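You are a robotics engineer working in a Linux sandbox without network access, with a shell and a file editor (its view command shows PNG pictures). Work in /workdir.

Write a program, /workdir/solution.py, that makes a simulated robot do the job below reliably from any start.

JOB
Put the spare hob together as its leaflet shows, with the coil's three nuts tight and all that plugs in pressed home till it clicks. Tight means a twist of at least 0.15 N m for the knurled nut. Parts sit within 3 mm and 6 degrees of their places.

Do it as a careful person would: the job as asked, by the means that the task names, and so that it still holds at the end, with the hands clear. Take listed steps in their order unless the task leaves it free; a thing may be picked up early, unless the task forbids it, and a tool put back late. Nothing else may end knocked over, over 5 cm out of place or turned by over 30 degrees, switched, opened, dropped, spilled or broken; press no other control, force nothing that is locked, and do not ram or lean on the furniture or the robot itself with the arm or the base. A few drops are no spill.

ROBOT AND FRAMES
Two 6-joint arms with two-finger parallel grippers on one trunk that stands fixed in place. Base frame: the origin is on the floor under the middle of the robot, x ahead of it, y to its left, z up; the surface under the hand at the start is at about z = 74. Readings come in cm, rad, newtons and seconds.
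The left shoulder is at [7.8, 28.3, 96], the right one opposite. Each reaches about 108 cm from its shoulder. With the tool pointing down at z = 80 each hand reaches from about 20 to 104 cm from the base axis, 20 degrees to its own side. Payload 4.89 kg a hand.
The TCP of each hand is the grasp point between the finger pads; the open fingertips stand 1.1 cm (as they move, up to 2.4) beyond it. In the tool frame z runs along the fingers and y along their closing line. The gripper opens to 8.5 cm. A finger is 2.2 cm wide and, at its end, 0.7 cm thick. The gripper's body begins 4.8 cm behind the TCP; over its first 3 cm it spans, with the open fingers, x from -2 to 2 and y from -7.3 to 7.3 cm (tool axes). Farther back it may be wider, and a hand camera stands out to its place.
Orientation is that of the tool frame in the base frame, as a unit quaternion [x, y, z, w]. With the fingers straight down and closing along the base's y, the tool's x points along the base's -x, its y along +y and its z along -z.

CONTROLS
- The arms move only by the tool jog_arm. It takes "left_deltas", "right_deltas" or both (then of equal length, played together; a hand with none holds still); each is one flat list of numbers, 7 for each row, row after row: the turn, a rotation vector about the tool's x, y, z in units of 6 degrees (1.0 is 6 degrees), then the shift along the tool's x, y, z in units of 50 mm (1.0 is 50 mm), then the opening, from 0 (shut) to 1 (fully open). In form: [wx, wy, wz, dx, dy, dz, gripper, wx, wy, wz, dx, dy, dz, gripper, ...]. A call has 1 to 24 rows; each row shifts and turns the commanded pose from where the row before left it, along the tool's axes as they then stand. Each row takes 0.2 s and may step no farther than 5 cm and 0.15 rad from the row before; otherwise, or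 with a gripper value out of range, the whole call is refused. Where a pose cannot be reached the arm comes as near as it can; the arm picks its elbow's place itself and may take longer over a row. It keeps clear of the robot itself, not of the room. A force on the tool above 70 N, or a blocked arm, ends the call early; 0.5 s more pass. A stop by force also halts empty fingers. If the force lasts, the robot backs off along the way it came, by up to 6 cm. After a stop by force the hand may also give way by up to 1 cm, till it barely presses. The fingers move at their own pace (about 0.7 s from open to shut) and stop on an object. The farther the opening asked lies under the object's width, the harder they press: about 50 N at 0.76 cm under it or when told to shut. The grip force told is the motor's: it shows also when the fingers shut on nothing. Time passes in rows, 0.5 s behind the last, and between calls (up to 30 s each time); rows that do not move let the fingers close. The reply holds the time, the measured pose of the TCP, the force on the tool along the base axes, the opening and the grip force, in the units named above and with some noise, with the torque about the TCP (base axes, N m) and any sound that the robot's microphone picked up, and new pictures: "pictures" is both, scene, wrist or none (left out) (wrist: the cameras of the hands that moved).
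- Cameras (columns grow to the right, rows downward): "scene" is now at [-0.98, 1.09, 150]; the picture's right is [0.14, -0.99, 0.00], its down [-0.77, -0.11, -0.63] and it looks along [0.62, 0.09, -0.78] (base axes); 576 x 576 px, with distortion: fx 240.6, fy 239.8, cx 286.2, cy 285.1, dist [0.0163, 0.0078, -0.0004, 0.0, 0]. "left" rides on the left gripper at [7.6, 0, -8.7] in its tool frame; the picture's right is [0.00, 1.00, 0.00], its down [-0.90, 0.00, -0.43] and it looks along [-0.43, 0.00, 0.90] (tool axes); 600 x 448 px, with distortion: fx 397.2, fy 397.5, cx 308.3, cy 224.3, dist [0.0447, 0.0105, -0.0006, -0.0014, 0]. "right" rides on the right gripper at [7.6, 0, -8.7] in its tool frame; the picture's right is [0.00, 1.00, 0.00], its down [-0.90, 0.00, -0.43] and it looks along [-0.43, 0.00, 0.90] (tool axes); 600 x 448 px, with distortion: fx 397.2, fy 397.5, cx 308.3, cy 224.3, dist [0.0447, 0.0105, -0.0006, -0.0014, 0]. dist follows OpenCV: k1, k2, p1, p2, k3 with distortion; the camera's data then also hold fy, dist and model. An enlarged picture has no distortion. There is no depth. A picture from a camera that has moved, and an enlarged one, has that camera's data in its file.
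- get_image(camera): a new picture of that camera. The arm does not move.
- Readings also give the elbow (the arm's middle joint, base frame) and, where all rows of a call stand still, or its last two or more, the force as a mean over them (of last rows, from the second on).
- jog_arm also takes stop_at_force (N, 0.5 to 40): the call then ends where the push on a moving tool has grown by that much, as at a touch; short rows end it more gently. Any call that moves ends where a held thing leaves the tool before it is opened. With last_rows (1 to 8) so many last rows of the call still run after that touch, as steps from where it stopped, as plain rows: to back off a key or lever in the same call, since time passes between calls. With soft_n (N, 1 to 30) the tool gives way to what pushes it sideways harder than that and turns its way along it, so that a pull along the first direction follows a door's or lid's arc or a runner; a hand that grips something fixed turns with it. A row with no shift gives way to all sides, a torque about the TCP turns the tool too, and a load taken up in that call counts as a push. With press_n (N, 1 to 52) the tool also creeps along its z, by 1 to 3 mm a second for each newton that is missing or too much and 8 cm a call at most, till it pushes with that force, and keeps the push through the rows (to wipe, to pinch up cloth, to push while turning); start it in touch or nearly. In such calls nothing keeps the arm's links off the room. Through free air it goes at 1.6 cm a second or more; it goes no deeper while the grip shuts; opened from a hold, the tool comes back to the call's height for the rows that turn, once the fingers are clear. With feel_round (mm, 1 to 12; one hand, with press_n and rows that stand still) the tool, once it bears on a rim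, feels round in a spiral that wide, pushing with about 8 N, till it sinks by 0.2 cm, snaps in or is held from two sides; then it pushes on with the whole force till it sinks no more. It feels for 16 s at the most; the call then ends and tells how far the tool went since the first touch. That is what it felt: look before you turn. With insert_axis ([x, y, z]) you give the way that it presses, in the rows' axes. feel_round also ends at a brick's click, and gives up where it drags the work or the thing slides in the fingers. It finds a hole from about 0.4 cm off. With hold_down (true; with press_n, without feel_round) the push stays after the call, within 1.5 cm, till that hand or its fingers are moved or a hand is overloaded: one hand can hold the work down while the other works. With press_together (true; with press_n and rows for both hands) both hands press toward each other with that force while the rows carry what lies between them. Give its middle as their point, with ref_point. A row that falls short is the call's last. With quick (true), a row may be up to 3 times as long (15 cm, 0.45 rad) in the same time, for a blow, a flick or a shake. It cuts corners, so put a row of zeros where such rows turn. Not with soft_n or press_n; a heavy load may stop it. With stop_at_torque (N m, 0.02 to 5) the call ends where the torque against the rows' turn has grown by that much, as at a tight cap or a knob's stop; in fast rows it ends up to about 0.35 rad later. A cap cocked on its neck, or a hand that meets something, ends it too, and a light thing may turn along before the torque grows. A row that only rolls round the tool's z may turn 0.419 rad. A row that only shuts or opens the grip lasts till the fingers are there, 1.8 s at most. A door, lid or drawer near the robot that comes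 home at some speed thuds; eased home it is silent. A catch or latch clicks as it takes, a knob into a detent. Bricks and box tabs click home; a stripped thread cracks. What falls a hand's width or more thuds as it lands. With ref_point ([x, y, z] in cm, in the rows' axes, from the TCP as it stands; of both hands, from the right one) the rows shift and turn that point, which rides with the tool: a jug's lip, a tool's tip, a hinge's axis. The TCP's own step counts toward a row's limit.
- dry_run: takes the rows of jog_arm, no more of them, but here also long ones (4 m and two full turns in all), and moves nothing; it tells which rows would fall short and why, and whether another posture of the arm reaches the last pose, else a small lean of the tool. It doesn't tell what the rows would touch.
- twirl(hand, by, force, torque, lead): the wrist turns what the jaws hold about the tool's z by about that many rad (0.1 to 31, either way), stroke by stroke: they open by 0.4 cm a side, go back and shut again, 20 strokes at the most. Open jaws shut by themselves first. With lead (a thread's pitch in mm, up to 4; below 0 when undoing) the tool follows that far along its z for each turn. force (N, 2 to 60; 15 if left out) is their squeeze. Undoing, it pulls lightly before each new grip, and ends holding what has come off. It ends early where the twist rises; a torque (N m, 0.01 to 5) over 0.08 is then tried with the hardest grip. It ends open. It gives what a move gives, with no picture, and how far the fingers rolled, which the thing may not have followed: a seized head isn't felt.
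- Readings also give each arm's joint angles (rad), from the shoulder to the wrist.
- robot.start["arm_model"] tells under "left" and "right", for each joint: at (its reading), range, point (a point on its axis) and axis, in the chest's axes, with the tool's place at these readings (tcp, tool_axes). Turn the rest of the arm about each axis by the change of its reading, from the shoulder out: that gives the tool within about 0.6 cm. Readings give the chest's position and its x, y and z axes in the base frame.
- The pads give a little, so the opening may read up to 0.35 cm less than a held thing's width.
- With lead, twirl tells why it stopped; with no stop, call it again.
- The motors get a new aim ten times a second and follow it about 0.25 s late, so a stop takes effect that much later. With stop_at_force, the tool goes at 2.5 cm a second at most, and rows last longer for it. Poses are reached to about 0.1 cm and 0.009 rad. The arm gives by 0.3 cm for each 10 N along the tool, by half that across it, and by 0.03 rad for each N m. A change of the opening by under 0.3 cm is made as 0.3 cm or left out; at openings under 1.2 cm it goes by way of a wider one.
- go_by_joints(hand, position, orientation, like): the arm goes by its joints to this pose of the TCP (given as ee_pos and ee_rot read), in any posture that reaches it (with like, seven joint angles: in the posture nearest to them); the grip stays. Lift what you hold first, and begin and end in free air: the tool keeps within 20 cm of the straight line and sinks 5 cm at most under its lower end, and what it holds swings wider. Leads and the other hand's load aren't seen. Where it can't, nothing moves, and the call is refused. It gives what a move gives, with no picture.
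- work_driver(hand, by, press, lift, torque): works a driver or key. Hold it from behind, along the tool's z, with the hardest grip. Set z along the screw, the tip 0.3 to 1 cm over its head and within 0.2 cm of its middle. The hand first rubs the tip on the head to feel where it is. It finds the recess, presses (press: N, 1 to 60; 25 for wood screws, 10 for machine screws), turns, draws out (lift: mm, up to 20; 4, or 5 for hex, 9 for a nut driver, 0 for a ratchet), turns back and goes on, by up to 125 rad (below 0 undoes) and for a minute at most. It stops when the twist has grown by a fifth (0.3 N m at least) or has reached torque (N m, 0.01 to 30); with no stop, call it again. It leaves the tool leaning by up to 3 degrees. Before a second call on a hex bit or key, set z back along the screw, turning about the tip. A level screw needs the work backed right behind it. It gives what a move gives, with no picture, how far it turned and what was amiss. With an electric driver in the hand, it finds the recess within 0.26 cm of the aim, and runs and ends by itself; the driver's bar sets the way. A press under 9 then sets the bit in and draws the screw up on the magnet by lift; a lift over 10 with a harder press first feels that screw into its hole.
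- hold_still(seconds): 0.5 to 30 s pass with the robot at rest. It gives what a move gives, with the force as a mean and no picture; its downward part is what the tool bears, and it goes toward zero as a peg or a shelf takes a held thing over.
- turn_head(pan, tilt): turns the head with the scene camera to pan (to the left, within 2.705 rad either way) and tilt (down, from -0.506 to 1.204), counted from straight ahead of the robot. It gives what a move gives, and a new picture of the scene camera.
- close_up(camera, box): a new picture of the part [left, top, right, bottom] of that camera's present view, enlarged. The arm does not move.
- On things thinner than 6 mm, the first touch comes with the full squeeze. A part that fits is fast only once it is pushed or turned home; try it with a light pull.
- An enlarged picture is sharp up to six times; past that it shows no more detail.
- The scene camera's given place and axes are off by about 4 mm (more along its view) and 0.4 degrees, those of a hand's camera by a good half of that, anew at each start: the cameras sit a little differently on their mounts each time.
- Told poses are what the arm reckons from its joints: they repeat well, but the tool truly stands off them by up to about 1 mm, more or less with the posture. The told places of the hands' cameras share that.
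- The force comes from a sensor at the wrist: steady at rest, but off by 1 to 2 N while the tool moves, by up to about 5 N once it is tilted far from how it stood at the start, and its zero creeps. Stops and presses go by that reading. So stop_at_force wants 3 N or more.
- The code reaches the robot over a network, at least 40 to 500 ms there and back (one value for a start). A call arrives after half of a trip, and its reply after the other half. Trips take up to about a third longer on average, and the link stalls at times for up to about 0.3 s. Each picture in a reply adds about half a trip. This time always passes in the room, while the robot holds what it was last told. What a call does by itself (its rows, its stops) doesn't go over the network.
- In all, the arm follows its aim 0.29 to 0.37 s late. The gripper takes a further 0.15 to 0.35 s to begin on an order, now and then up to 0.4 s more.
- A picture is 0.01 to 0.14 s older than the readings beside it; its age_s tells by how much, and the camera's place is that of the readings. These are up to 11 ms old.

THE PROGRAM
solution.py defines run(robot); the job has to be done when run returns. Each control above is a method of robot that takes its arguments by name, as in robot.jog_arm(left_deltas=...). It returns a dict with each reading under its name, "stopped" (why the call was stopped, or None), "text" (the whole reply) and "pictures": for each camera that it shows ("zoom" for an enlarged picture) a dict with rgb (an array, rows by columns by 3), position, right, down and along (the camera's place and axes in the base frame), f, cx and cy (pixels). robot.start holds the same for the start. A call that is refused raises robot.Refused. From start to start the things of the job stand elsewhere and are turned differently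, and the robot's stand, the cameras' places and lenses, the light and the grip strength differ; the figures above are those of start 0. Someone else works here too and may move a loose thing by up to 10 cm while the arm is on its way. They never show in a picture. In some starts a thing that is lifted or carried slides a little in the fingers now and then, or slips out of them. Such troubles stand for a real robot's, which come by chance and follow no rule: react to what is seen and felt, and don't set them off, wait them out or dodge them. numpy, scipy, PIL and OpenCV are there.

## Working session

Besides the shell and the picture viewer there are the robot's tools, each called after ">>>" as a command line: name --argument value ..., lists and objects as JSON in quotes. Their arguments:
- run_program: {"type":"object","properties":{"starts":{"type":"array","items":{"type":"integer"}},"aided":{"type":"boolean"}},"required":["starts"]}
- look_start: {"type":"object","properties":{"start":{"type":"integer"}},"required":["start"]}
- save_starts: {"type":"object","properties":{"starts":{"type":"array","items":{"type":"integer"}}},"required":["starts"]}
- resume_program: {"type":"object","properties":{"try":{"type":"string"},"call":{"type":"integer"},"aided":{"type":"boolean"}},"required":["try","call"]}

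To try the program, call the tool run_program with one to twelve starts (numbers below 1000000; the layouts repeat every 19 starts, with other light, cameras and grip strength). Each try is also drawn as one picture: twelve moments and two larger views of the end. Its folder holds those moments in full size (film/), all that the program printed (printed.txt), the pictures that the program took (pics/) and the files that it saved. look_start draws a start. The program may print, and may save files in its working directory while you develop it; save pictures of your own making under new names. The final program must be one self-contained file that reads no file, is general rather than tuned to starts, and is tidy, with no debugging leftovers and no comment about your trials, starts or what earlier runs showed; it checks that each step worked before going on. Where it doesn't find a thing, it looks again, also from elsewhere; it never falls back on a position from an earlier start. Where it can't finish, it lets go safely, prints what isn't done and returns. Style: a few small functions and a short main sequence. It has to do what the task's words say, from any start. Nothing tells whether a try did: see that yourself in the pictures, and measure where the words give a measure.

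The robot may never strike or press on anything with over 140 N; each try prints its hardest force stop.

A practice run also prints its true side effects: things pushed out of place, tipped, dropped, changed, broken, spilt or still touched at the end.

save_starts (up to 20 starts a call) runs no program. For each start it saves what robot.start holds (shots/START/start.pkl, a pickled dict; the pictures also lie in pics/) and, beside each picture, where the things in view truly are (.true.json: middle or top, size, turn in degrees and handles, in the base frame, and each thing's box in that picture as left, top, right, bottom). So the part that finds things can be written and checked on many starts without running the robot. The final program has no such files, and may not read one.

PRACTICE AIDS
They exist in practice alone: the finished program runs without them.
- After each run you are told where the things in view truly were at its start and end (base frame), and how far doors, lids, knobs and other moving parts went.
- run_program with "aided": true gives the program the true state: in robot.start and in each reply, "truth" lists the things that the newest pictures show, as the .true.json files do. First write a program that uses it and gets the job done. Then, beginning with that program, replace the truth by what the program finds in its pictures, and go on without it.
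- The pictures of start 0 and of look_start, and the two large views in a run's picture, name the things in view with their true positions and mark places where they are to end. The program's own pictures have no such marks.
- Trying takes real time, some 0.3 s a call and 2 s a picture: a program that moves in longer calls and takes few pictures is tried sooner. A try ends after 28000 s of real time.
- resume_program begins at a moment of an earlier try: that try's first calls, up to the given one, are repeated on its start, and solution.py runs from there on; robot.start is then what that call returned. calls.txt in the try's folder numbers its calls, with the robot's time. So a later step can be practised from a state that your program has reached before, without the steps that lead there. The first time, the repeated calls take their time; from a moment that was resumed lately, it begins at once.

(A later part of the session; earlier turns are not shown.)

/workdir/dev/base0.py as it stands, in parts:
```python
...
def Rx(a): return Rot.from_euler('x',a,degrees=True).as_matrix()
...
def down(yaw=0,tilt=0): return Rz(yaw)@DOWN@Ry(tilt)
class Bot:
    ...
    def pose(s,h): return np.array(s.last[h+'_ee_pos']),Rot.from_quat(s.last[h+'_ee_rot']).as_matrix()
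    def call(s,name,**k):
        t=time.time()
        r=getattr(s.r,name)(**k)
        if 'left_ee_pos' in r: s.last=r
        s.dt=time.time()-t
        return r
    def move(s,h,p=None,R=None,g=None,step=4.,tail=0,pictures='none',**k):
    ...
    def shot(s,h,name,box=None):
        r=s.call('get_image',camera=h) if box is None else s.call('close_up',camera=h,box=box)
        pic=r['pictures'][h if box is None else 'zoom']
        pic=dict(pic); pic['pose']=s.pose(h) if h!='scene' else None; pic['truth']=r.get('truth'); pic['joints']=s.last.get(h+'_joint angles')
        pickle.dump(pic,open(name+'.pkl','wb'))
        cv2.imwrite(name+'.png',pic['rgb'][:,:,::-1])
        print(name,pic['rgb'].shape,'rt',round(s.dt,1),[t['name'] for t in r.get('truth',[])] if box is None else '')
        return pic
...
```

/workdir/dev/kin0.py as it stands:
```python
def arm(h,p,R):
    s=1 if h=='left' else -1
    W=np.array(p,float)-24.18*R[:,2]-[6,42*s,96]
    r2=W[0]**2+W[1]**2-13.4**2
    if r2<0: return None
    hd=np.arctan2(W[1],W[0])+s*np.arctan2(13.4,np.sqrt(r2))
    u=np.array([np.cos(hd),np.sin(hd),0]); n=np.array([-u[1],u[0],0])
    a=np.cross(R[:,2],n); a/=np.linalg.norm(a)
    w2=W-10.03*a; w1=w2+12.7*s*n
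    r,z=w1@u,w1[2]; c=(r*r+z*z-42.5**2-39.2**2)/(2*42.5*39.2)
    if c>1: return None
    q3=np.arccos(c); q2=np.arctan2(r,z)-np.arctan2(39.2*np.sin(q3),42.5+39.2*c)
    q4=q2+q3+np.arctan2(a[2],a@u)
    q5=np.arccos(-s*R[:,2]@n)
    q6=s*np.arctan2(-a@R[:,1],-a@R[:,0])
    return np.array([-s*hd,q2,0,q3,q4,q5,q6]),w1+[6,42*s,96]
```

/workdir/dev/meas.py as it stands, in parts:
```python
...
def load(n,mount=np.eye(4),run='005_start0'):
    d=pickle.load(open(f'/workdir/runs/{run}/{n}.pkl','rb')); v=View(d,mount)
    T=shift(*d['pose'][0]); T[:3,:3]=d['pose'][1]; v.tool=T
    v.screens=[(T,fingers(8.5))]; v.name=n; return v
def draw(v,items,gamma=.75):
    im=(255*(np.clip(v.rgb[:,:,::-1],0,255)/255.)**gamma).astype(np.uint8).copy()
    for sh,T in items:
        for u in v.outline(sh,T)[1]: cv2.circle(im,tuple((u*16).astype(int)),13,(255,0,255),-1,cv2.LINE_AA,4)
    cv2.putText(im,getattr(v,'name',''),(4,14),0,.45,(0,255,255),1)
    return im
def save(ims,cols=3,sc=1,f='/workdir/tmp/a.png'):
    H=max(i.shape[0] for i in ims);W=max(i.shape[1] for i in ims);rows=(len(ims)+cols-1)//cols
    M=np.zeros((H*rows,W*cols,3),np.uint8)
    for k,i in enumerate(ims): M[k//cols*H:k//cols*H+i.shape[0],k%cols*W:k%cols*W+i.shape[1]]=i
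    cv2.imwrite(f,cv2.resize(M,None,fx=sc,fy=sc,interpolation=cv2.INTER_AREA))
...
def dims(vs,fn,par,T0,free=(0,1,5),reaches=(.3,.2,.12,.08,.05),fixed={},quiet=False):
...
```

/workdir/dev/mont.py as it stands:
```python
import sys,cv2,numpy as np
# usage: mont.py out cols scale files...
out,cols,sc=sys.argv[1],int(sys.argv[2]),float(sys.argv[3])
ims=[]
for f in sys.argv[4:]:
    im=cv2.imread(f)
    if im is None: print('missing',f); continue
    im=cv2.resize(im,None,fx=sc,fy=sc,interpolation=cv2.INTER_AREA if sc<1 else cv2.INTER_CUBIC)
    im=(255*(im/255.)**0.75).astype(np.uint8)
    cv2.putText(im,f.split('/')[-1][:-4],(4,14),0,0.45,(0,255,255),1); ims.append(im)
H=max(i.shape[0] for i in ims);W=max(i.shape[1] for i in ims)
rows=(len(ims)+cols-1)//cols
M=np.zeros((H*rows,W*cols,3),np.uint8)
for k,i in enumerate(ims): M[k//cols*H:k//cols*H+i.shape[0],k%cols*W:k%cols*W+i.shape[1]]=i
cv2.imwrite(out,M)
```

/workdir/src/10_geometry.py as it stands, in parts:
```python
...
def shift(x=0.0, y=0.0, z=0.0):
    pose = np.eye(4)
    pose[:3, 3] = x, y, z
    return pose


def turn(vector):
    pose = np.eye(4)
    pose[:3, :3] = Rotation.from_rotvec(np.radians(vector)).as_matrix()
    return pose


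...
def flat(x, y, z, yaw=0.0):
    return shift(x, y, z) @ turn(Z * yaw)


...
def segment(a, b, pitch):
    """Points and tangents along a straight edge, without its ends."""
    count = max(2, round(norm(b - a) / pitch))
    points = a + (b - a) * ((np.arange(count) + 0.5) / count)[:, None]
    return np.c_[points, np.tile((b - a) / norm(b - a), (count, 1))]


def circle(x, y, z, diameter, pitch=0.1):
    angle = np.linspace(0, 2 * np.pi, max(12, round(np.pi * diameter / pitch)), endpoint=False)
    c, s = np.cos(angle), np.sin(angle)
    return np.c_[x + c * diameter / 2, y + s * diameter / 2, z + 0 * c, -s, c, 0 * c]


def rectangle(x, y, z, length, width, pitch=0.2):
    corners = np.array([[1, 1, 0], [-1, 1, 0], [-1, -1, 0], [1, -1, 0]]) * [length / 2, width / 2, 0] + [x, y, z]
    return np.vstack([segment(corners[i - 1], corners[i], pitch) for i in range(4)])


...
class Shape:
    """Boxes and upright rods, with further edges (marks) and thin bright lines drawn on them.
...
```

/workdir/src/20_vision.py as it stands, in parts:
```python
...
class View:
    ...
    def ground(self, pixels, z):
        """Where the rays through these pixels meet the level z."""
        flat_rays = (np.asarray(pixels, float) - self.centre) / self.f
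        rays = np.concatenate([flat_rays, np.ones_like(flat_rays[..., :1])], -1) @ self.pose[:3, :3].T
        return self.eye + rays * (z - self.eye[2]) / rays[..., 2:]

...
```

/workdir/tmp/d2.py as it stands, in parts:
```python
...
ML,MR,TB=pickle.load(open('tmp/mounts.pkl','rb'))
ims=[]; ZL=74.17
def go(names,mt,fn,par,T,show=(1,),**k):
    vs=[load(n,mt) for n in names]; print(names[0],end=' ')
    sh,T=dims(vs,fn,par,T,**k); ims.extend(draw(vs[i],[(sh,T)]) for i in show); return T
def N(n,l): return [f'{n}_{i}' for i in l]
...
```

View /workdir/tmp/a.png

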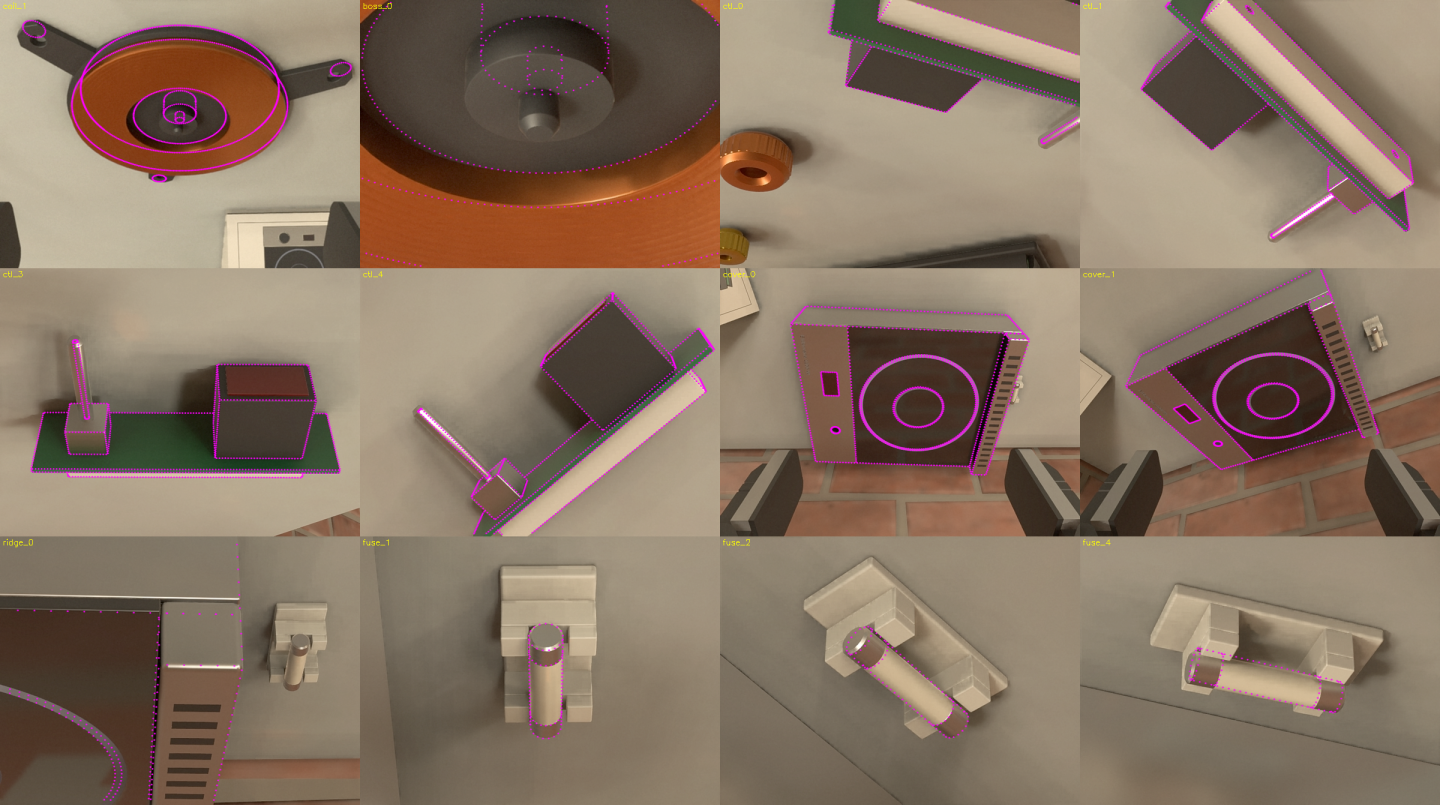

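```bash
cd /workdir; cat > tmp/d3.py <<'E'
exec(open('tmp/d2.py').read().split("W=(.6")[0])
W=(.3,.2,.12,.08,.05)
go(N('coil',[1,2,3])+N('boss',[0,1]),MR,lambda D,t,Do,Di,h,b,hb,pn,hp,a,d,ta:Shape([rod(0,0,0,t,D),rod(0,0,t,hb,b),rod(0,0,hb,hp,pn)],[circle(0,0,h,Do),circle(0,0,h,Di),circle(0,0,t,Di)]+[circle(a*np.cos(k),a*np.sin(k),ta,d) for k in np.radians([0,120,240])]),dict(D=12,t=.4,Do=11.6,Di=5.6,h=1.1,b=2.2,hb=1.1,pn=.55,hp=1.7,a=8.8,d=.75,ta=.4),flat(81.2,-9.7,74,-9.3),show=(0,3,4),reaches=(.4,)+W)
def fus(d,l,c): return Shape([rod(0,0,-l/2,l/2,d)],[circle(0,0,s*c,d) for s in(-1,1)])
T=go(N('fuse',[1,2,3,4]),ML,fus,dict(d=.63,l=3.2,c=1.05),flat(60.8,47.8,75.2+.17,-90)@turn(Y*90)@turn(Y*-9),free=range(5),show=(1,2,3),reaches=(.2,.12,.08,.05)); print(T[:3,2])
TB2=TB@shift(.1,0,0)
def clips(x,y,l,w,h,H,g,e,f):
    return Shape([b for s in(-1,1) for b in(box(x,s*y,0,h,l,w),box(x+g,s*(y-.15),h,H,.3,.8),box(x-g,s*(y-.15),h,H,.3,.8),box(x,s*e,h,H,2*g+.3,f))])
go(N('clip',range(4)),ML,clips,dict(x=-4.6,y=1.5,l=1.4,w=1.2,h=1.2,H=1.8,g=.5,e=1.85,f=.3),TB2,free=(),show=(0,1,2),reaches=(.2,.12,.08,.05))
def pegs(ch,cd,fh,fd,sh,sd,ph,pd,c,pinh,pind):
    return Shape([rod(0,6,0,ch,cd),rod(3.8,8.2,0,fh,fd),rod(7.8,4.2,0,fh,fd),rod(7.2,-3.2,0,sh,sd),rod(7.2,-8,0,sh,sd)]+[rod(c+8.8*np.cos(k),8.8*np.sin(k),0,ph,pd) for k in np.radians([0,120,240])]+[rod(x,y,0,pinh,pind) for x,y in[(0,.7),(0,-.7),(4,.5),(4,-.5),(-.6,-5.1),(-.6,-6.9),(2.9,-5.1),(2.9,-6.9),(-10.2,4),(-10.2,-4)]])
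vs=[load(n,ML) for n in N('far',range(4))+N('near',range(2))]
sh=pegs(1.7,.9,1.4,.4,1,.4,4.4,.6,-.2,.7,.24)
ims+=[draw(vs[i],[(sh,TB2)]) for i in(0,1,4)]
save(ims,3,.75)
E
time python3 tmp/d3.py
```

```text
coil_1 [81.363 -9.75  74.   ] [ 0.    0.   -9.77] {'D': 12.158, 't': 0.492, 'Do': 12.169, 'Di': 5.957, 'h': 1.11, 'b': 2.194, 'hb': 1.165, 'pn': 0.552, 'hp': 1.604, 'a': 8.807, 'd': 0.653, 'ta': 0.348} score [0.64, 0.64, 0.72, 0.82, 0.86]
fuse_1 [60.848 47.718 75.466] [ 68.42  69.04 -70.  ] {'d': 0.643, 'l': 3.14, 'c': 1.071} score [0.98, 0.92, 0.12, 0.78]
[ 0.001 -1.     0.014]
clip_0 [73.708 13.209 75.343] [ 0.02 -0.14 -0.08] {'x': -4.591, 'y': 1.475, 'l': 1.334, 'w': 1.136, 'h': 1.09, 'H': 1.565, 'g': 0.518, 'e': 1.818, 'f': 0.264} score [0.84, 0.91, 0.89, 0.89]
real	0m15.063s
user	0m17.459s
sys	0m0.113s
```

View /workdir/tmp/a.png

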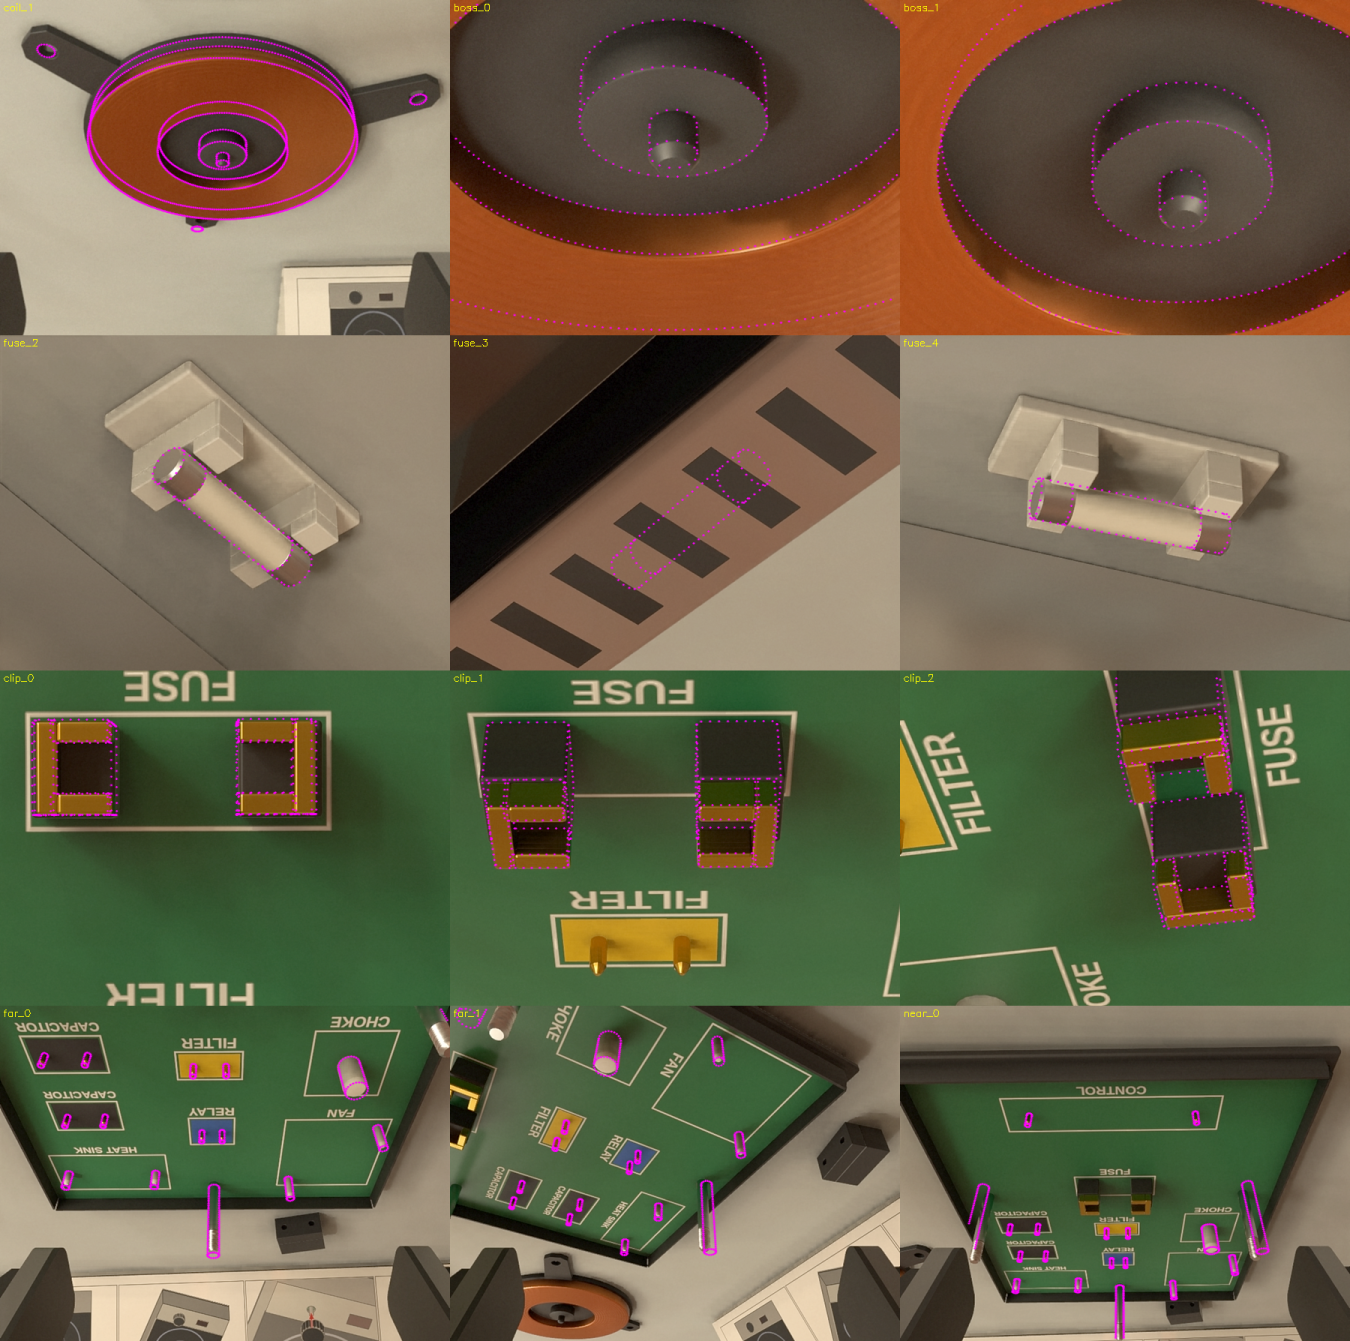

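```bash
cd /workdir; cat > tmp/d4.py <<'E'
exec(open('tmp/d2.py').read().split("W=(.6")[0])
W=(.3,.2,.12,.08,.05)
go(N('coil',[1,2,3]),MR,lambda D,t,Do,Di,h,a,bx,by,d,ta:Shape([rod(0,0,0,t,D)],[circle(0,0,h+.02,Do),circle(0,0,h,Di)]+[circle(x,y,ta,d,.05) for x,y in[(a,0),(bx,by),(bx,-by)]],plain=[rod(0,0,.5,1.09,11.5)]),dict(D=12.2,t=.4,Do=11.7,Di=6,h=1.11,a=7.7,bx=-4.4,by=7.6,d=.66,ta=.35),flat(81.36,-9.75,74,-9.7),show=(0,1),reaches=W)
TB2=TB@shift(.1,0,0)
go(N('far',range(4))+N('near',range(2))+N('cal',range(10)),ML,lambda a,bx,by,h,d:Shape([rod(x,y,0,h,d) for x,y in[(a,0),(bx,by),(bx,-by)]]),dict(a=8.6,bx=-3.7,by=7.7,h=4.4,d=.6),TB2,free=(),show=(0,4),reaches=(.5,)+W)
go(N('far',range(4))+N('near',range(2))+N('cal',range(10)),ML,lambda cx,L,Wd,h,t,L0,W0,z0,z1:Shape([box(cx,0,z0,z1,L0,W0)],[rectangle(cx,0,h,L,Wd),rectangle(cx,0,h,L-2*t,Wd-2*t)],plain=[box(cx,0,z1,h-.02,L-.05,Wd-.05)],pitch=.3),dict(cx=-1.3,L=23,Wd=19.2,h=.7,t=.25,L0=23.8,W0=20,z0=-1.17,z1=-.7),TB2,free=(),show=(1,4),reaches=(.5,)+W)
go(N('fuse',[1,2,4])+['ridge_0'],ML,lambda L,Wd,t,a,l,h,H,g:Shape([box(0,0,0,t,Wd,L)]+[box(0,s*a,t,h,Wd,l) for s in(-1,1)]+[box(i*(Wd/4+g/4),s*a,h,H,Wd/2-g/2,l) for s in(-1,1) for i in(-1,1)],plain=[box(0,0,.95,1.55,.6,3.2)]),dict(L=4.6,Wd=2,t=.2,a=1.25,l=.6,h=.9,H=1.25,g=.85),flat(60.85,47.72,74.22),free=(0,1,5),show=(1,2),reaches=(.2,.12,.08,.05))
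v=load('mill_0',MR); m=((v.rgb[...,0]>2*v.rgb[...,2])&(v.rgb[...,1]>.55*v.rgb[...,0])).astype(np.uint8)
n,_,st,c=cv2.connectedComponentsWithStats(m)
for k in range(1,n):
    if 2000<st[k,4]<8000:
        go(N('mill',[0,1]),MR,lambda d,z0,z1,di:Shape([rod(0,0,z0,z1,d)],[circle(0,0,z1,di)]),dict(d=2.1,z0=.4,z1=1.35,di=.6),flat(*v.ground(c[k],75.2)[:2],74),free=(0,1),show=())
v=load('cal_0'); ims.append(cv2.resize(draw(v,[])[270:,:200],None,fx=2.5,fy=2.5,interpolation=cv2.INTER_CUBIC))
save(ims,3,.75)
E
time python3 tmp/d4.py
```

```text
coil_1 [81.358 -9.748 74.   ] [ 0.    0.   -9.11] {'D': 12.188, 't': 0.589, 'Do': 12.166, 'Di': 5.95, 'h': 1.095, 'a': 7.486, 'bx': -4.597, 'by': 7.494, 'd': 0.709, 'ta': 0.449} score [0.75, 0.71, 0.8]
far_0 [73.708 13.209 75.343] [ 0.02 -0.14 -0.08] {'a': 8.296, 'bx': -3.791, 'by': 7.488, 'h': 4.247, 'd': 0.593} score [0.84, 0.82, 0.8, 0.64, 0.83, 0.85, 0.79, 0.7, 0.77, 0.71, 0.75, 0.76, 0.74, 0.85, 0.8, 0.79]
far_0 [73.708 13.209 75.343] [ 0.02 -0.14 -0.08] {'cx': -1.566, 'L': 22.491, 'Wd': 18.786, 'h': 0.756, 't': -0.004, 'L0': 23.754, 'W0': 19.974, 'z0': -0.906, 'z1': -0.639} score [0.83, 0.9, 0.88, 0.63, 0.77, 0.89, 0.79, 0.77, 0.72, 0.66, 0.67, 0.68, 0.84, 0.69, 0.82, 0.93]
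fuse_1 [60.806 47.747 74.22 ] [ 0.    0.   -0.09] {'L': 4.354, 'Wd': 1.782, 't': 0.077, 'a': 1.198, 'l': 0.578, 'h': 0.902, 'H': 1.204, 'g': 0.737} score [0.83, 0.81, 0.75, 0.75]
mill_0 [ 65.993 -45.744  74.   ] [0. 0. 0.] {'d': 2.321, 'z0': 0.442, 'z1': 1.421, 'di': 0.66} score [0.86, 0.85]
mill_0 [ 65.982 -40.256  74.   ] [0. 0. 0.] {'d': 2.324, 'z0': 0.457, 'z1': 1.433, 'di': 0.648} score [0.83, 0.85]
real	0m26.763s
user	0m30.545s
sys	0m0.209s
```

View /workdir/tmp/a.png

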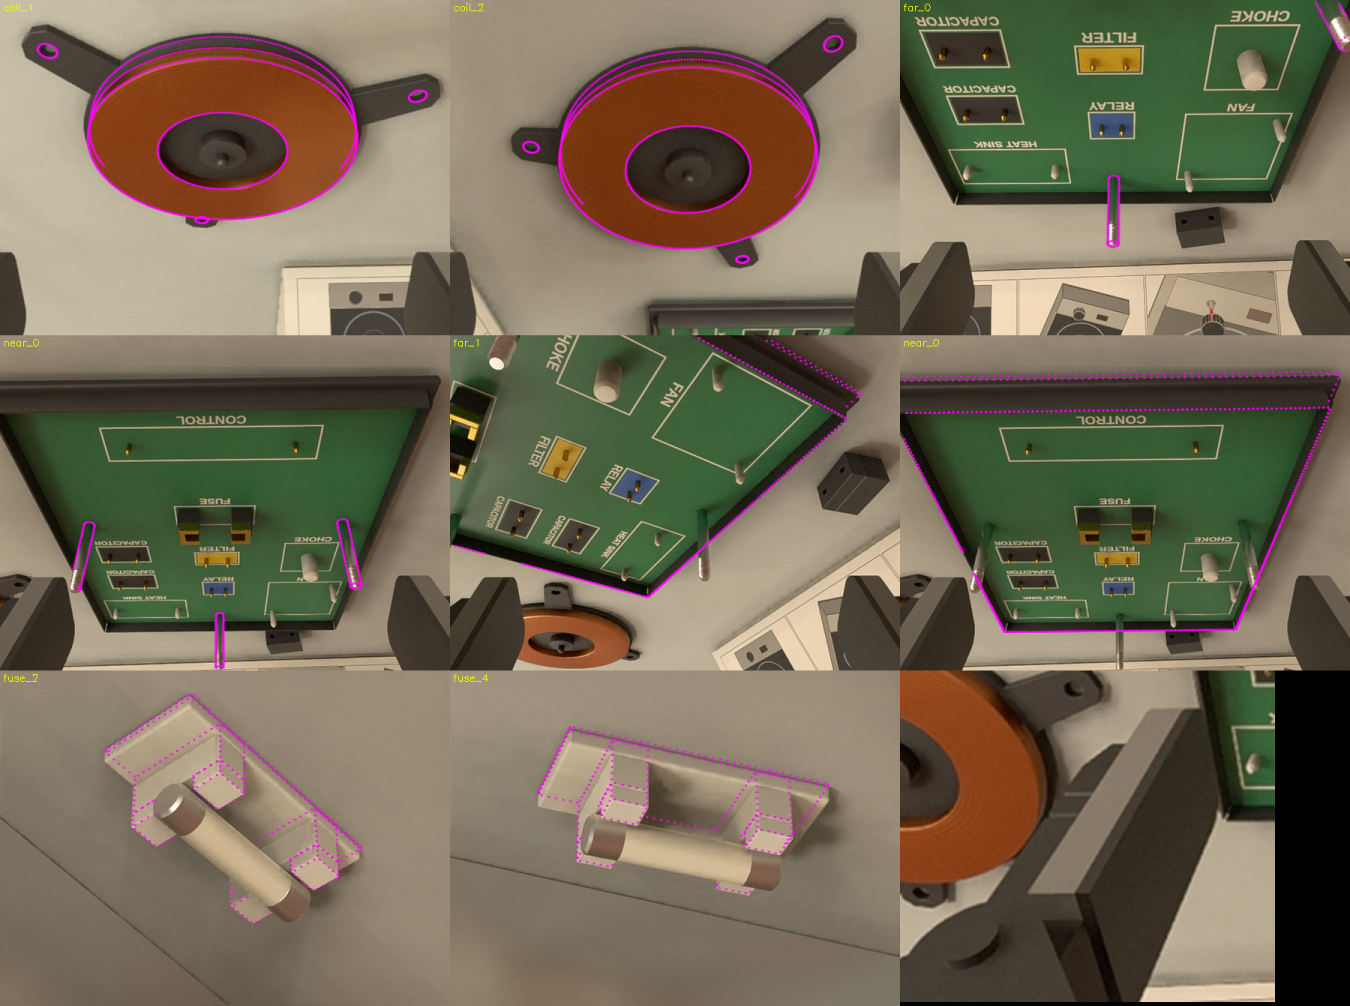

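```bash
cd /workdir
cat dev/base0.py dev/kin0.py > solution.py; cat >> solution.py <<'E'
def tip(g): return 1.1+np.sqrt(5.75**2-(g/2-.567)**2)-4.4
def show(r): print('   ',{k:v for k,v in r.items() if k.startswith('left_') and k[5:] in('force','torque')},[l for l in r['text'].split('\n') if not l.startswith(('left_','right_','chest','head','time'))])
def run(robot):
    b=Bot(robot)
    b.move('right',[45,-30,107])
    b.move('left',[40,40,95])
    for g in (8.5,5,2,0):
        b.move('left',g=g,tail=5); b.shot('left',f'fing{g}',[0,0,600,448]); b.shot('left',f'fing{g}z',[150,224,450,448])
    for d in (.02,.02,.02,.05,.05,.05,.1,.1,-.1,-.05,-.05,0,0,0):
        p0,R0=b.pose('left'); r=b.call('jog_arm',left_deltas=[0,0,0,0,d/5,0,0],pictures='none'); p,R=b.pose('left'); print(d,(p-p0).round(2),np.degrees(Rot.from_matrix(R@R0.T).as_rotvec()).round(2))
    b.move('left',[50,25,90],down(90),g=3)
    x=73.7-1.6-11.2
    b.move('left',[x,13.2,82],down(90))
    show(b.move('left',[x,13.2,75.3+2.4],down(90),stop_at_force=6))
    show(b.move('left',g=0))
    b.shot('left','rim')
    show(b.move('left',[x-7,13.2,75.3+2.4],down(90),stop_at_force=25))
    show(b.call('hold_still',seconds=1))
    b.move('left',g=3)
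    p,R=b.pose('left'); b.move('left',[p[0],p[1],90])
    b.shot('scene','after')
    # cover ridge centre
    c=np.array([76.05,46.6])+10.9*np.array([np.cos(np.radians(177)),np.sin(np.radians(177))])
    R=down(-93,22); P=np.array([c[0],c[1],74+5.85+.15+.42]); p=P-R[:,2]*tip(2)
    b.move('left',[55,30,95],down(0)); b.move('left',[55,30,95],R,g=3.5)
    print(arm('left',p,R))
    b.move('left',p+[0,0,6],R)
    show(b.call('hold_still',seconds=1))
    show(b.move('left',p,R,stop_at_force=6))
    show(b.move('left',g=0)); b.shot('left','cov0')
    show(b.move('left',p+[0,0,3],R,step=.5)); b.shot('left','cov1')
    show(b.move('left',p+[0,-1,10],R,step=1))
    show(b.call('hold_still',seconds=2)); b.shot('left','cov2'); b.shot('scene','cov3',[150,190,270,310])
E
```

```text
(no output)
```

>>> run_program --starts '[0]' --aided true

```text
start 0: the program ran to its end; ended at 70 s after 51 calls; force stops 0; side effects: hob cover is still touched; picture: runs/006_start0/film.png
truly, at the start (base frame, cm): fan middle [67.8, -12.7, 74.7], turned 96.0 degrees; heat sink middle [92.6, -28.7, 75.2], turned -175.0 degrees; copper choke middle [47.6, 14.1, 74.7], turned -77.0 degrees; copper coil middle [82.4, -9.9, 74.9], turned -99.0 degrees; white spacer middle [50.2, -20.1, 75.4], turned -115.0 degrees; white spacer middle [84.5, -32.2, 75.4], turned -63.0 degrees; white spacer middle [82.5, -25.7, 75.4], turned 78.0 degrees; glass-topped cover middle [75.9, 46.7, 77.7], turned 87.0 degrees; black capacitor middle [87.8, 19.0, 74.8], turned 105.0 degrees; black capacitor middle [69.9, -23.6, 74.8], turned 40.0 degrees; blue relay middle [48.4, -26.1, 74.9], turned -9.0 degrees; yellow filter middle [49.8, -30.4, 74.6], turned 62.0 degrees; fuse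 middle [60.8, 47.8, 75.2], turned -90.0 degrees; control board middle [45.6, 25.2, 75.2], turned 45.0 degrees; knurled nut middle [59.7, -5.0, 74.7], turned -84.0 degrees; knurled nut middle [45.5, -8.3, 74.7], turned -143.0 degrees
truly, at the end (base frame, cm): fan middle [67.8, -12.7, 74.7], turned 96.0 degrees; heat sink middle [92.6, -28.7, 75.2], turned -175.0 degrees; copper choke middle [47.6, 14.1, 74.7], turned -77.0 degrees; copper coil middle [82.4, -9.9, 74.9], turned -99.0 degrees; white spacer middle [50.2, -20.1, 75.4], turned -115.0 degrees; white spacer middle [84.5, -32.2, 75.4], turned -63.0 degrees; white spacer middle [82.5, -25.7, 75.4], turned 78.0 degrees; glass-topped cover middle [76.0, 45.7, 87.6], turned 87.0 degrees; black capacitor middle [87.8, 19.0, 74.8], turned 105.0 degrees; black capacitor middle [69.9, -23.6, 74.8], turned 40.0 degrees; blue relay middle [48.4, -26.1, 74.9], turned -9.0 degrees; yellow filter middle [49.8, -30.4, 74.6], turned 62.0 degrees; fuse middle [60.8, 47.8, 75.2], turned -90.0 degrees; control board middle [45.6, 25.2, 75.2], turned 45.0 degrees; knurled nut middle [59.7, -5.0, 74.7], turned -84.0 degrees; knurled nut middle [45.5, -8.3, 74.7], turned -143.0 degrees
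 -0.23] F [-0.2, -0.3, -0.4] gap 3.01 0.0 None
t=53.5 rt=1.7 left n 12 to [55. 30. 95.] err [ 0.09  0.01 -0.05] [ 0.42 -0.22  0.24] F [0.3, 0.9, -0.3] gap 3.47 0.1 None
(array([-0.14833589,  0.50923987,  0.        ,  1.88740648,  2.47701597,
        1.94667235, -1.78678492]), array([ 52.87836757,  48.29742712, 104.29052862]))
t=55.5 rt=1.3 left n 6 to [65.12 46.26 88.68] err [ 0.01 -0.03  0.03] [ 0.04  0.25 -0.01] F [1.0, 0.3, 0.4] gap 3.47 0.1 None
    {'left_force': [-0.2, 0.8, 0.0], 'left_torque': [-0.1, -0.05, -0.03]} []
t=60.4 rt=1.8 left n 2 to [65.12 46.26 82.68] err [ 0.01 -0.04  0.03] [-0.31 -0.23 -0.02] F [1.0, 1.1, 0.3] gap 3.47 0.1 None
    {'left_force': [1.0, 1.1, 0.3], 'left_torque': [-0.14, 0.1, 0.02]} ["left joints allow a turn about the tool's z of: [1.222, -4.712]"]
t=61.9 rt=1.6 left n 1 to [65.13 46.22 82.71] err [-0.02 -0.01 -0.01] [0. 0. 0.] F [-1.2, 0.8, 2.9] gap 2.01 50.0 None
    {'left_force': [-1.2, 0.8, 2.9], 'left_torque': [-0.65, 0.29, 0.0]} ["left joints allow a turn about the tool's z of: [1.222, -4.712]"]
cov0 (448, 600, 3) rt 0.7 ['fan', 'heat sink', 'copper choke', 'copper coil', 'white spacer', 'white spacer', 'white spacer', 'glass-topped cover', 'black capacitor', 'blue relay', 'yellow filter', 'fuse', 'control board', 'knurled nut', 'knurled nut', 'knurled nut']
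t=64.2 rt=2.1 left n 6 to [65.12 46.26 85.68] err [-0.02  0.01 -0.05] [ 0.27  0.17 -0.02] F [1.2, 1.1, -5.0] gap 2.01 50.0 None
    {'left_force': [1.2, 1.1, -5.0], 'left_torque': [-0.15, 0.58, 0.01]} ["left joints allow a turn about the tool's z of: [1.222, -4.712]"]
cov1 (448, 600, 3) rt 0.7 ['fan', 'heat sink', 'copper choke', 'copper coil', 'white spacer', 'white spacer', 'white spacer', 'glass-topped cover', 'black capacitor', 'blue relay', 'yellow filter', 'fuse', 'control board', 'knurled nut', 'knurled nut', 'knurled nut']
t=66.8 rt=2.4 left n 8 to [65.12 45.26 92.68] err [ 0.01  0.01 -0.01] [-0.07 -0.16 -0.  ] F [0.9, 1.2, -5.1] gap 2.01 49.5 None
    {'left_force': [0.9, 1.2, -5.1], 'left_torque': [-0.16, 0.57, 0.01]} ["left joints allow a turn about the tool's z of: [1.222, -4.712]"]
    {'left_force': [0.8, 1.5, -5.6], 'left_torque': [-0.16, 0.56, 0.01]} []
cov2 (448, 600, 3) rt 0.7 ['fan', 'heat sink', 'copper choke', 'copper coil', 'white spacer', 'white spacer', 'white spacer', 'glass-topped cover', 'black capacitor', 'blue relay', 'yellow filter', 'fuse', 'control board', 'knurled nut', 'knurled nut', 'knurled nut']
cov3 (576, 576, 3) rt 1.0
```

```bash
cd /workdir; R=runs/006_start0; sed -n 15,46p $R/printed.txt | cut -c1-250; python3 dev/mont.py tmp/a.png 3 0.75 $R/{fing8.5,fing5z,fing2z,rim,after,cov2}.png
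```

```text
0.02 [0. 0. 0.] [0. 0. 0.]
0.02 [0. 0. 0.] [0. 0. 0.]
0.02 [-0.03  0.09  0.01] [0. 0. 0.]
0.05 [ 0.   -0.01  0.  ] [0. 0. 0.]
0.05 [0.   0.01 0.  ] [0. 0. 0.]
0.05 [-0.01  0.1  -0.03] [0. 0. 0.]
0.1 [-0.03  0.1   0.03] [0. 0. 0.]
0.1 [ 0.11  0.12 -0.02] [0. 0. 0.]
-0.1 [-0.11 -0.12  0.01] [0. 0. 0.]
-0.05 [0. 0. 0.] [0. 0. 0.]
-0.05 [ 0.02 -0.12  0.01] [0. 0. 0.]
0 [0.   0.01 0.  ] [0. 0. 0.]
0 [0. 0. 0.] [0. 0. 0.]
0 [0. 0. 0.] [0. 0. 0.]
t=32.4 rt=1.9 left n 12 to [50. 25. 90.] err [ 0.02 -0.04 -0.05] [0.08 0.08 0.16] F [-0.1, 0.3, 0.7] gap 3.01 0.1 None
t=34.2 rt=1.2 left n 5 to [60.9 13.2 82. ] err [-0.02 -0.05 -0.02] [ 0.16  0.16 -0.08] F [0.4, -0.2, 1.1] gap 3.01 0.0 None
t=36.7 rt=1.6 left n 2 to [60.9 13.2 77.7] err [-0.02 -0.02  0.01] [-0.24 -0.41 -0.16] F [-0.3, -0.6, 0.9] gap 3.01 0.0 None
    {'left_force': [-0.3, -0.6, 0.9], 'left_torque': [0.08, -0.03, -0.01]} ["left joints allow a turn about the tool's z of: [4.887, -1.222]"]
t=38.5 rt=1.6 left n 1 to [60.88 13.18 77.71] err [-0.15 -0.01 -0.01] [-0.    0.32  0.16] F [-4.4, -0.2, 0.3] gap 0.28 45.5 None
    {'left_force': [-4.4, -0.2, 0.3], 'left_torque': [0.05, 0.07, 0.02]} ["left joints allow a turn about the tool's z of: [4.887, -1.222]"]
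rim (448, 600, 3) rt 0.6 ['fan', 'heat sink', 'copper choke', 'copper coil', 'white spacer', 'white spacer', 'white spacer', 'glass-topped cover', 'black capacitor', 'black capacitor', 'blue relay', 'yellow filter', 'fuse', 'control board', 'knurled 
t=42.2 rt=4.5 left n 2 to [53.9 13.2 77.7] err [0.32 0.06 0.02] [-0.   -0.16  0.  ] F [3.4, -0.6, 0.2] gap 0.28 45.9 None
    {'left_force': [3.4, -0.6, 0.2], 'left_torque': [0.17, 0.04, 0.01]} ["left joints allow a turn about the tool's z of: [4.887, -1.047]"]
    {'left_force': [3.3, -0.4, 0.4], 'left_torque': [-0.02, -0.04, -0.02]} []
t=45.3 rt=1.1 left n 1 to [54.22 13.26 77.72] err [-0.11 -0.02  0.01] [0. 0. 0.] F [0.2, 0.3, 0.3] gap 3.01 0.0 None
t=46.9 rt=0.9 left n 4 to [54.11 13.24 90.  ] err [-0.04  0.03  0.03] [ 0.   -0.16  0.  ] F [-0.1, 0.3, -0.3] gap 3.01 0.0 None
after (576, 576, 3) rt 0.7 ['fan', 'heat sink', 'copper choke', 'copper coil', 'white spacer', 'white spacer', 'white spacer', 'glass-topped cover', 'black capacitor', 'blue relay', 'yellow filter', 'fuse', 'control board', 'knurled nut', 'knurled nu
t=50.3 rt=1.8 left n 12 to [55. 30. 95.] err [ 0.05 -0.04  0.02] [-0.34  0.34 -0.23] F [-0.2, -0.3, -0.4] gap 3.01 0.0 None
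t=53.5 rt=1.7 left n 12 to [55. 30. 95.] err [ 0.09  0.01 -0.05] [ 0.42 -0.22  0.24] F [0.3, 0.9, -0.3] gap 3.47 0.1 None
(array([-0.14833589,  0.50923987,  0.        ,  1.88740648,  2.47701597,
        1.94667235, -1.78678492]), array([ 52.87836757,  48.29742712, 104.29052862]))
t=55.5 rt=1.3 left n 6 to [65.12 46.26 88.68] err [ 0.01 -0.03  0.03] [ 0.04  0.25 -0.01] F [1.0, 0.3, 0.4] gap 3.47 0.1 None
```

View /workdir/tmp/a.png

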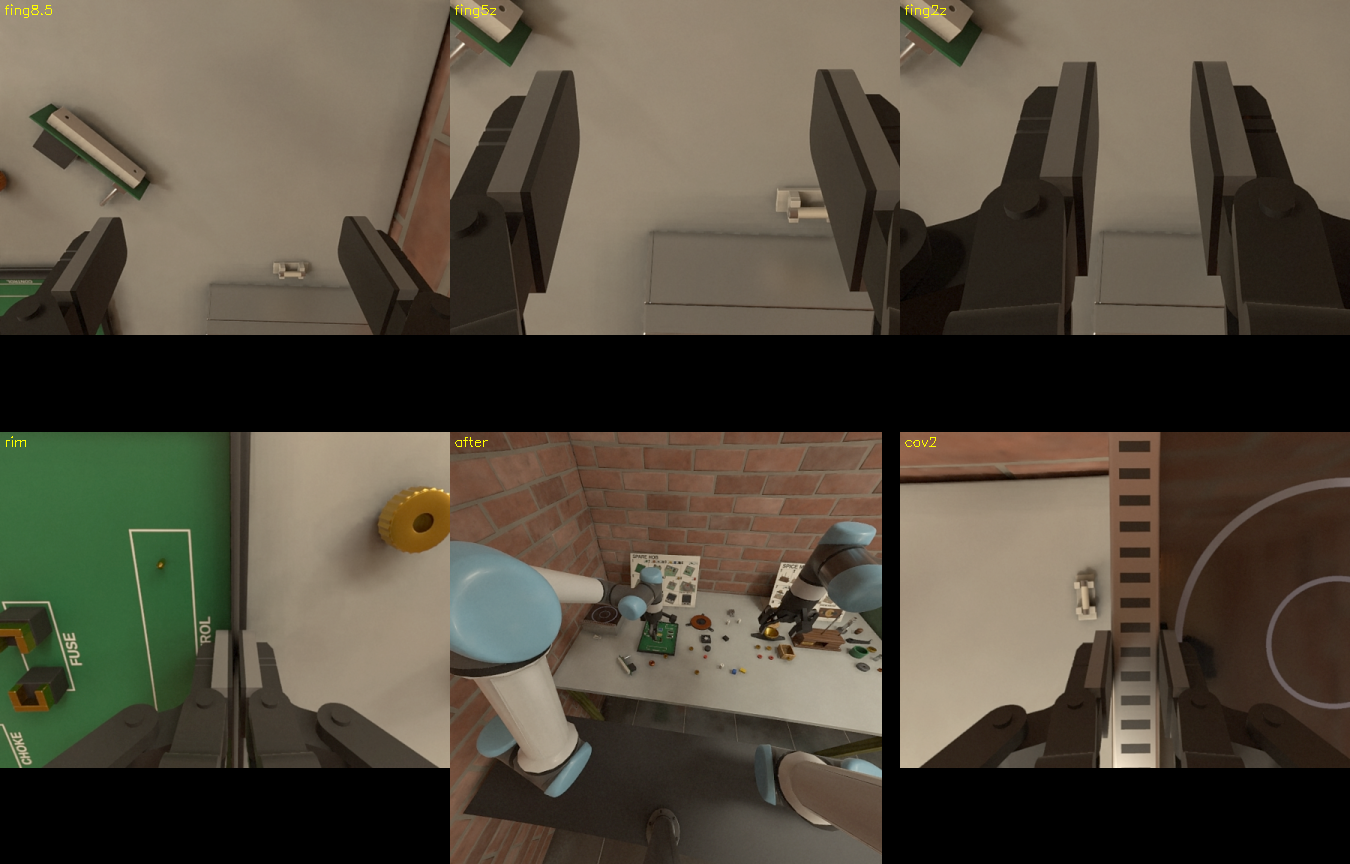

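```bash
cd /workdir
cat > tmp/d5.py <<'E'
exec(open('dev/meas.py').read())
ML,MR,TB=pickle.load(open('tmp/mounts.pkl','rb'))
import re
gaps=[float(x) for x in re.findall(r'gap ([\d.]+)',open('runs/006_start0/printed.txt').read())][2:6]; print(gaps)
def tip(g): return 1.1+np.sqrt(5.75**2-(g/2-.567)**2)-4.4
A=np.array
def fm(g,hw,hw2,t1,t2,z1,z0,z2,z3,t0):
    T=tip(g); m=[]
    for s in(-1,1):
        y=lambda t:s*(g/2+t)
        m+=[segment(A([hw,y(t),T-z0]),A([hw,y(t),T-z1]),.12) for t in(t1,t2)]
        m+=[segment(A([hw,y(t1),T-z]),A([hw,y(t2),T-z]),.05) for z in(z0,z1)]
        m+=[segment(A([-hw2,y(t0),T-z3]),A([-hw2,y(t0),T-z2]),.12)]
    return Shape(marks=m)
ims=[]
for n,g in[('fing8.5',gaps[0]),('fing5z',gaps[1]),('fing2z',gaps[2])]:
    v=load(n,ML,'006_start0'); v.screens=[]
    print((inv(v.tool)@v.told)[:3].round(4).tolist())
    T=v.tool@shift(0,0,-.18)
    sh,T=dims([v],fm,dict(t1=.15,t2=.68,z1=.45,z0=3.7,hw=1.1,hw2=1.1),T,free=(),fixed=dict(g=g,z2=.7,z3=3.5,t0=0),reaches=(.15,.1,.06,.04))
    ims.append(draw(v,[(sh,T)],.5))
save(ims,2,1)
E
python3 tmp/d5.py
```

```text
[8.53, 5.05, 2.05, 0.0]
[[-0.0009, -0.9026, -0.4305, 7.4823], [1.0, -0.0014, 0.0009, -0.02], [-0.0014, -0.4305, 0.9026, -8.855]]
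[39.98 40.01 95.16] [  0.   179.89   0.  ] {'t1': -0.054, 't2': 0.629, 'z1': 0.39, 'z0': 3.681, 'hw': 1.024, 'hw2': 1.208} score [0.85]
[[-0.0008, -0.9026, -0.4305, 7.4823], [1.0, -0.0014, 0.0009, -0.02], [-0.0014, -0.4305, 0.9026, -8.855]]
[39.98 40.01 95.16] [  0.   179.89   0.  ] {'t1': 0.15, 't2': 0.68, 'z1': 0.45, 'z0': 3.7, 'hw': 1.1, 'hw2': 1.1} score [0.45]
[[-0.0009, -0.9026, -0.4305, 7.4823], [1.0, -0.0014, 0.0009, -0.02], [-0.0014, -0.4305, 0.9026, -8.855]]
[39.98 40.01 95.16] [  0.   179.89   0.  ] {'t1': 0.127, 't2': 0.607, 'z1': 0.455, 'z0': 3.717, 'hw': 1.048, 'hw2': 1.104} score [0.84]
```

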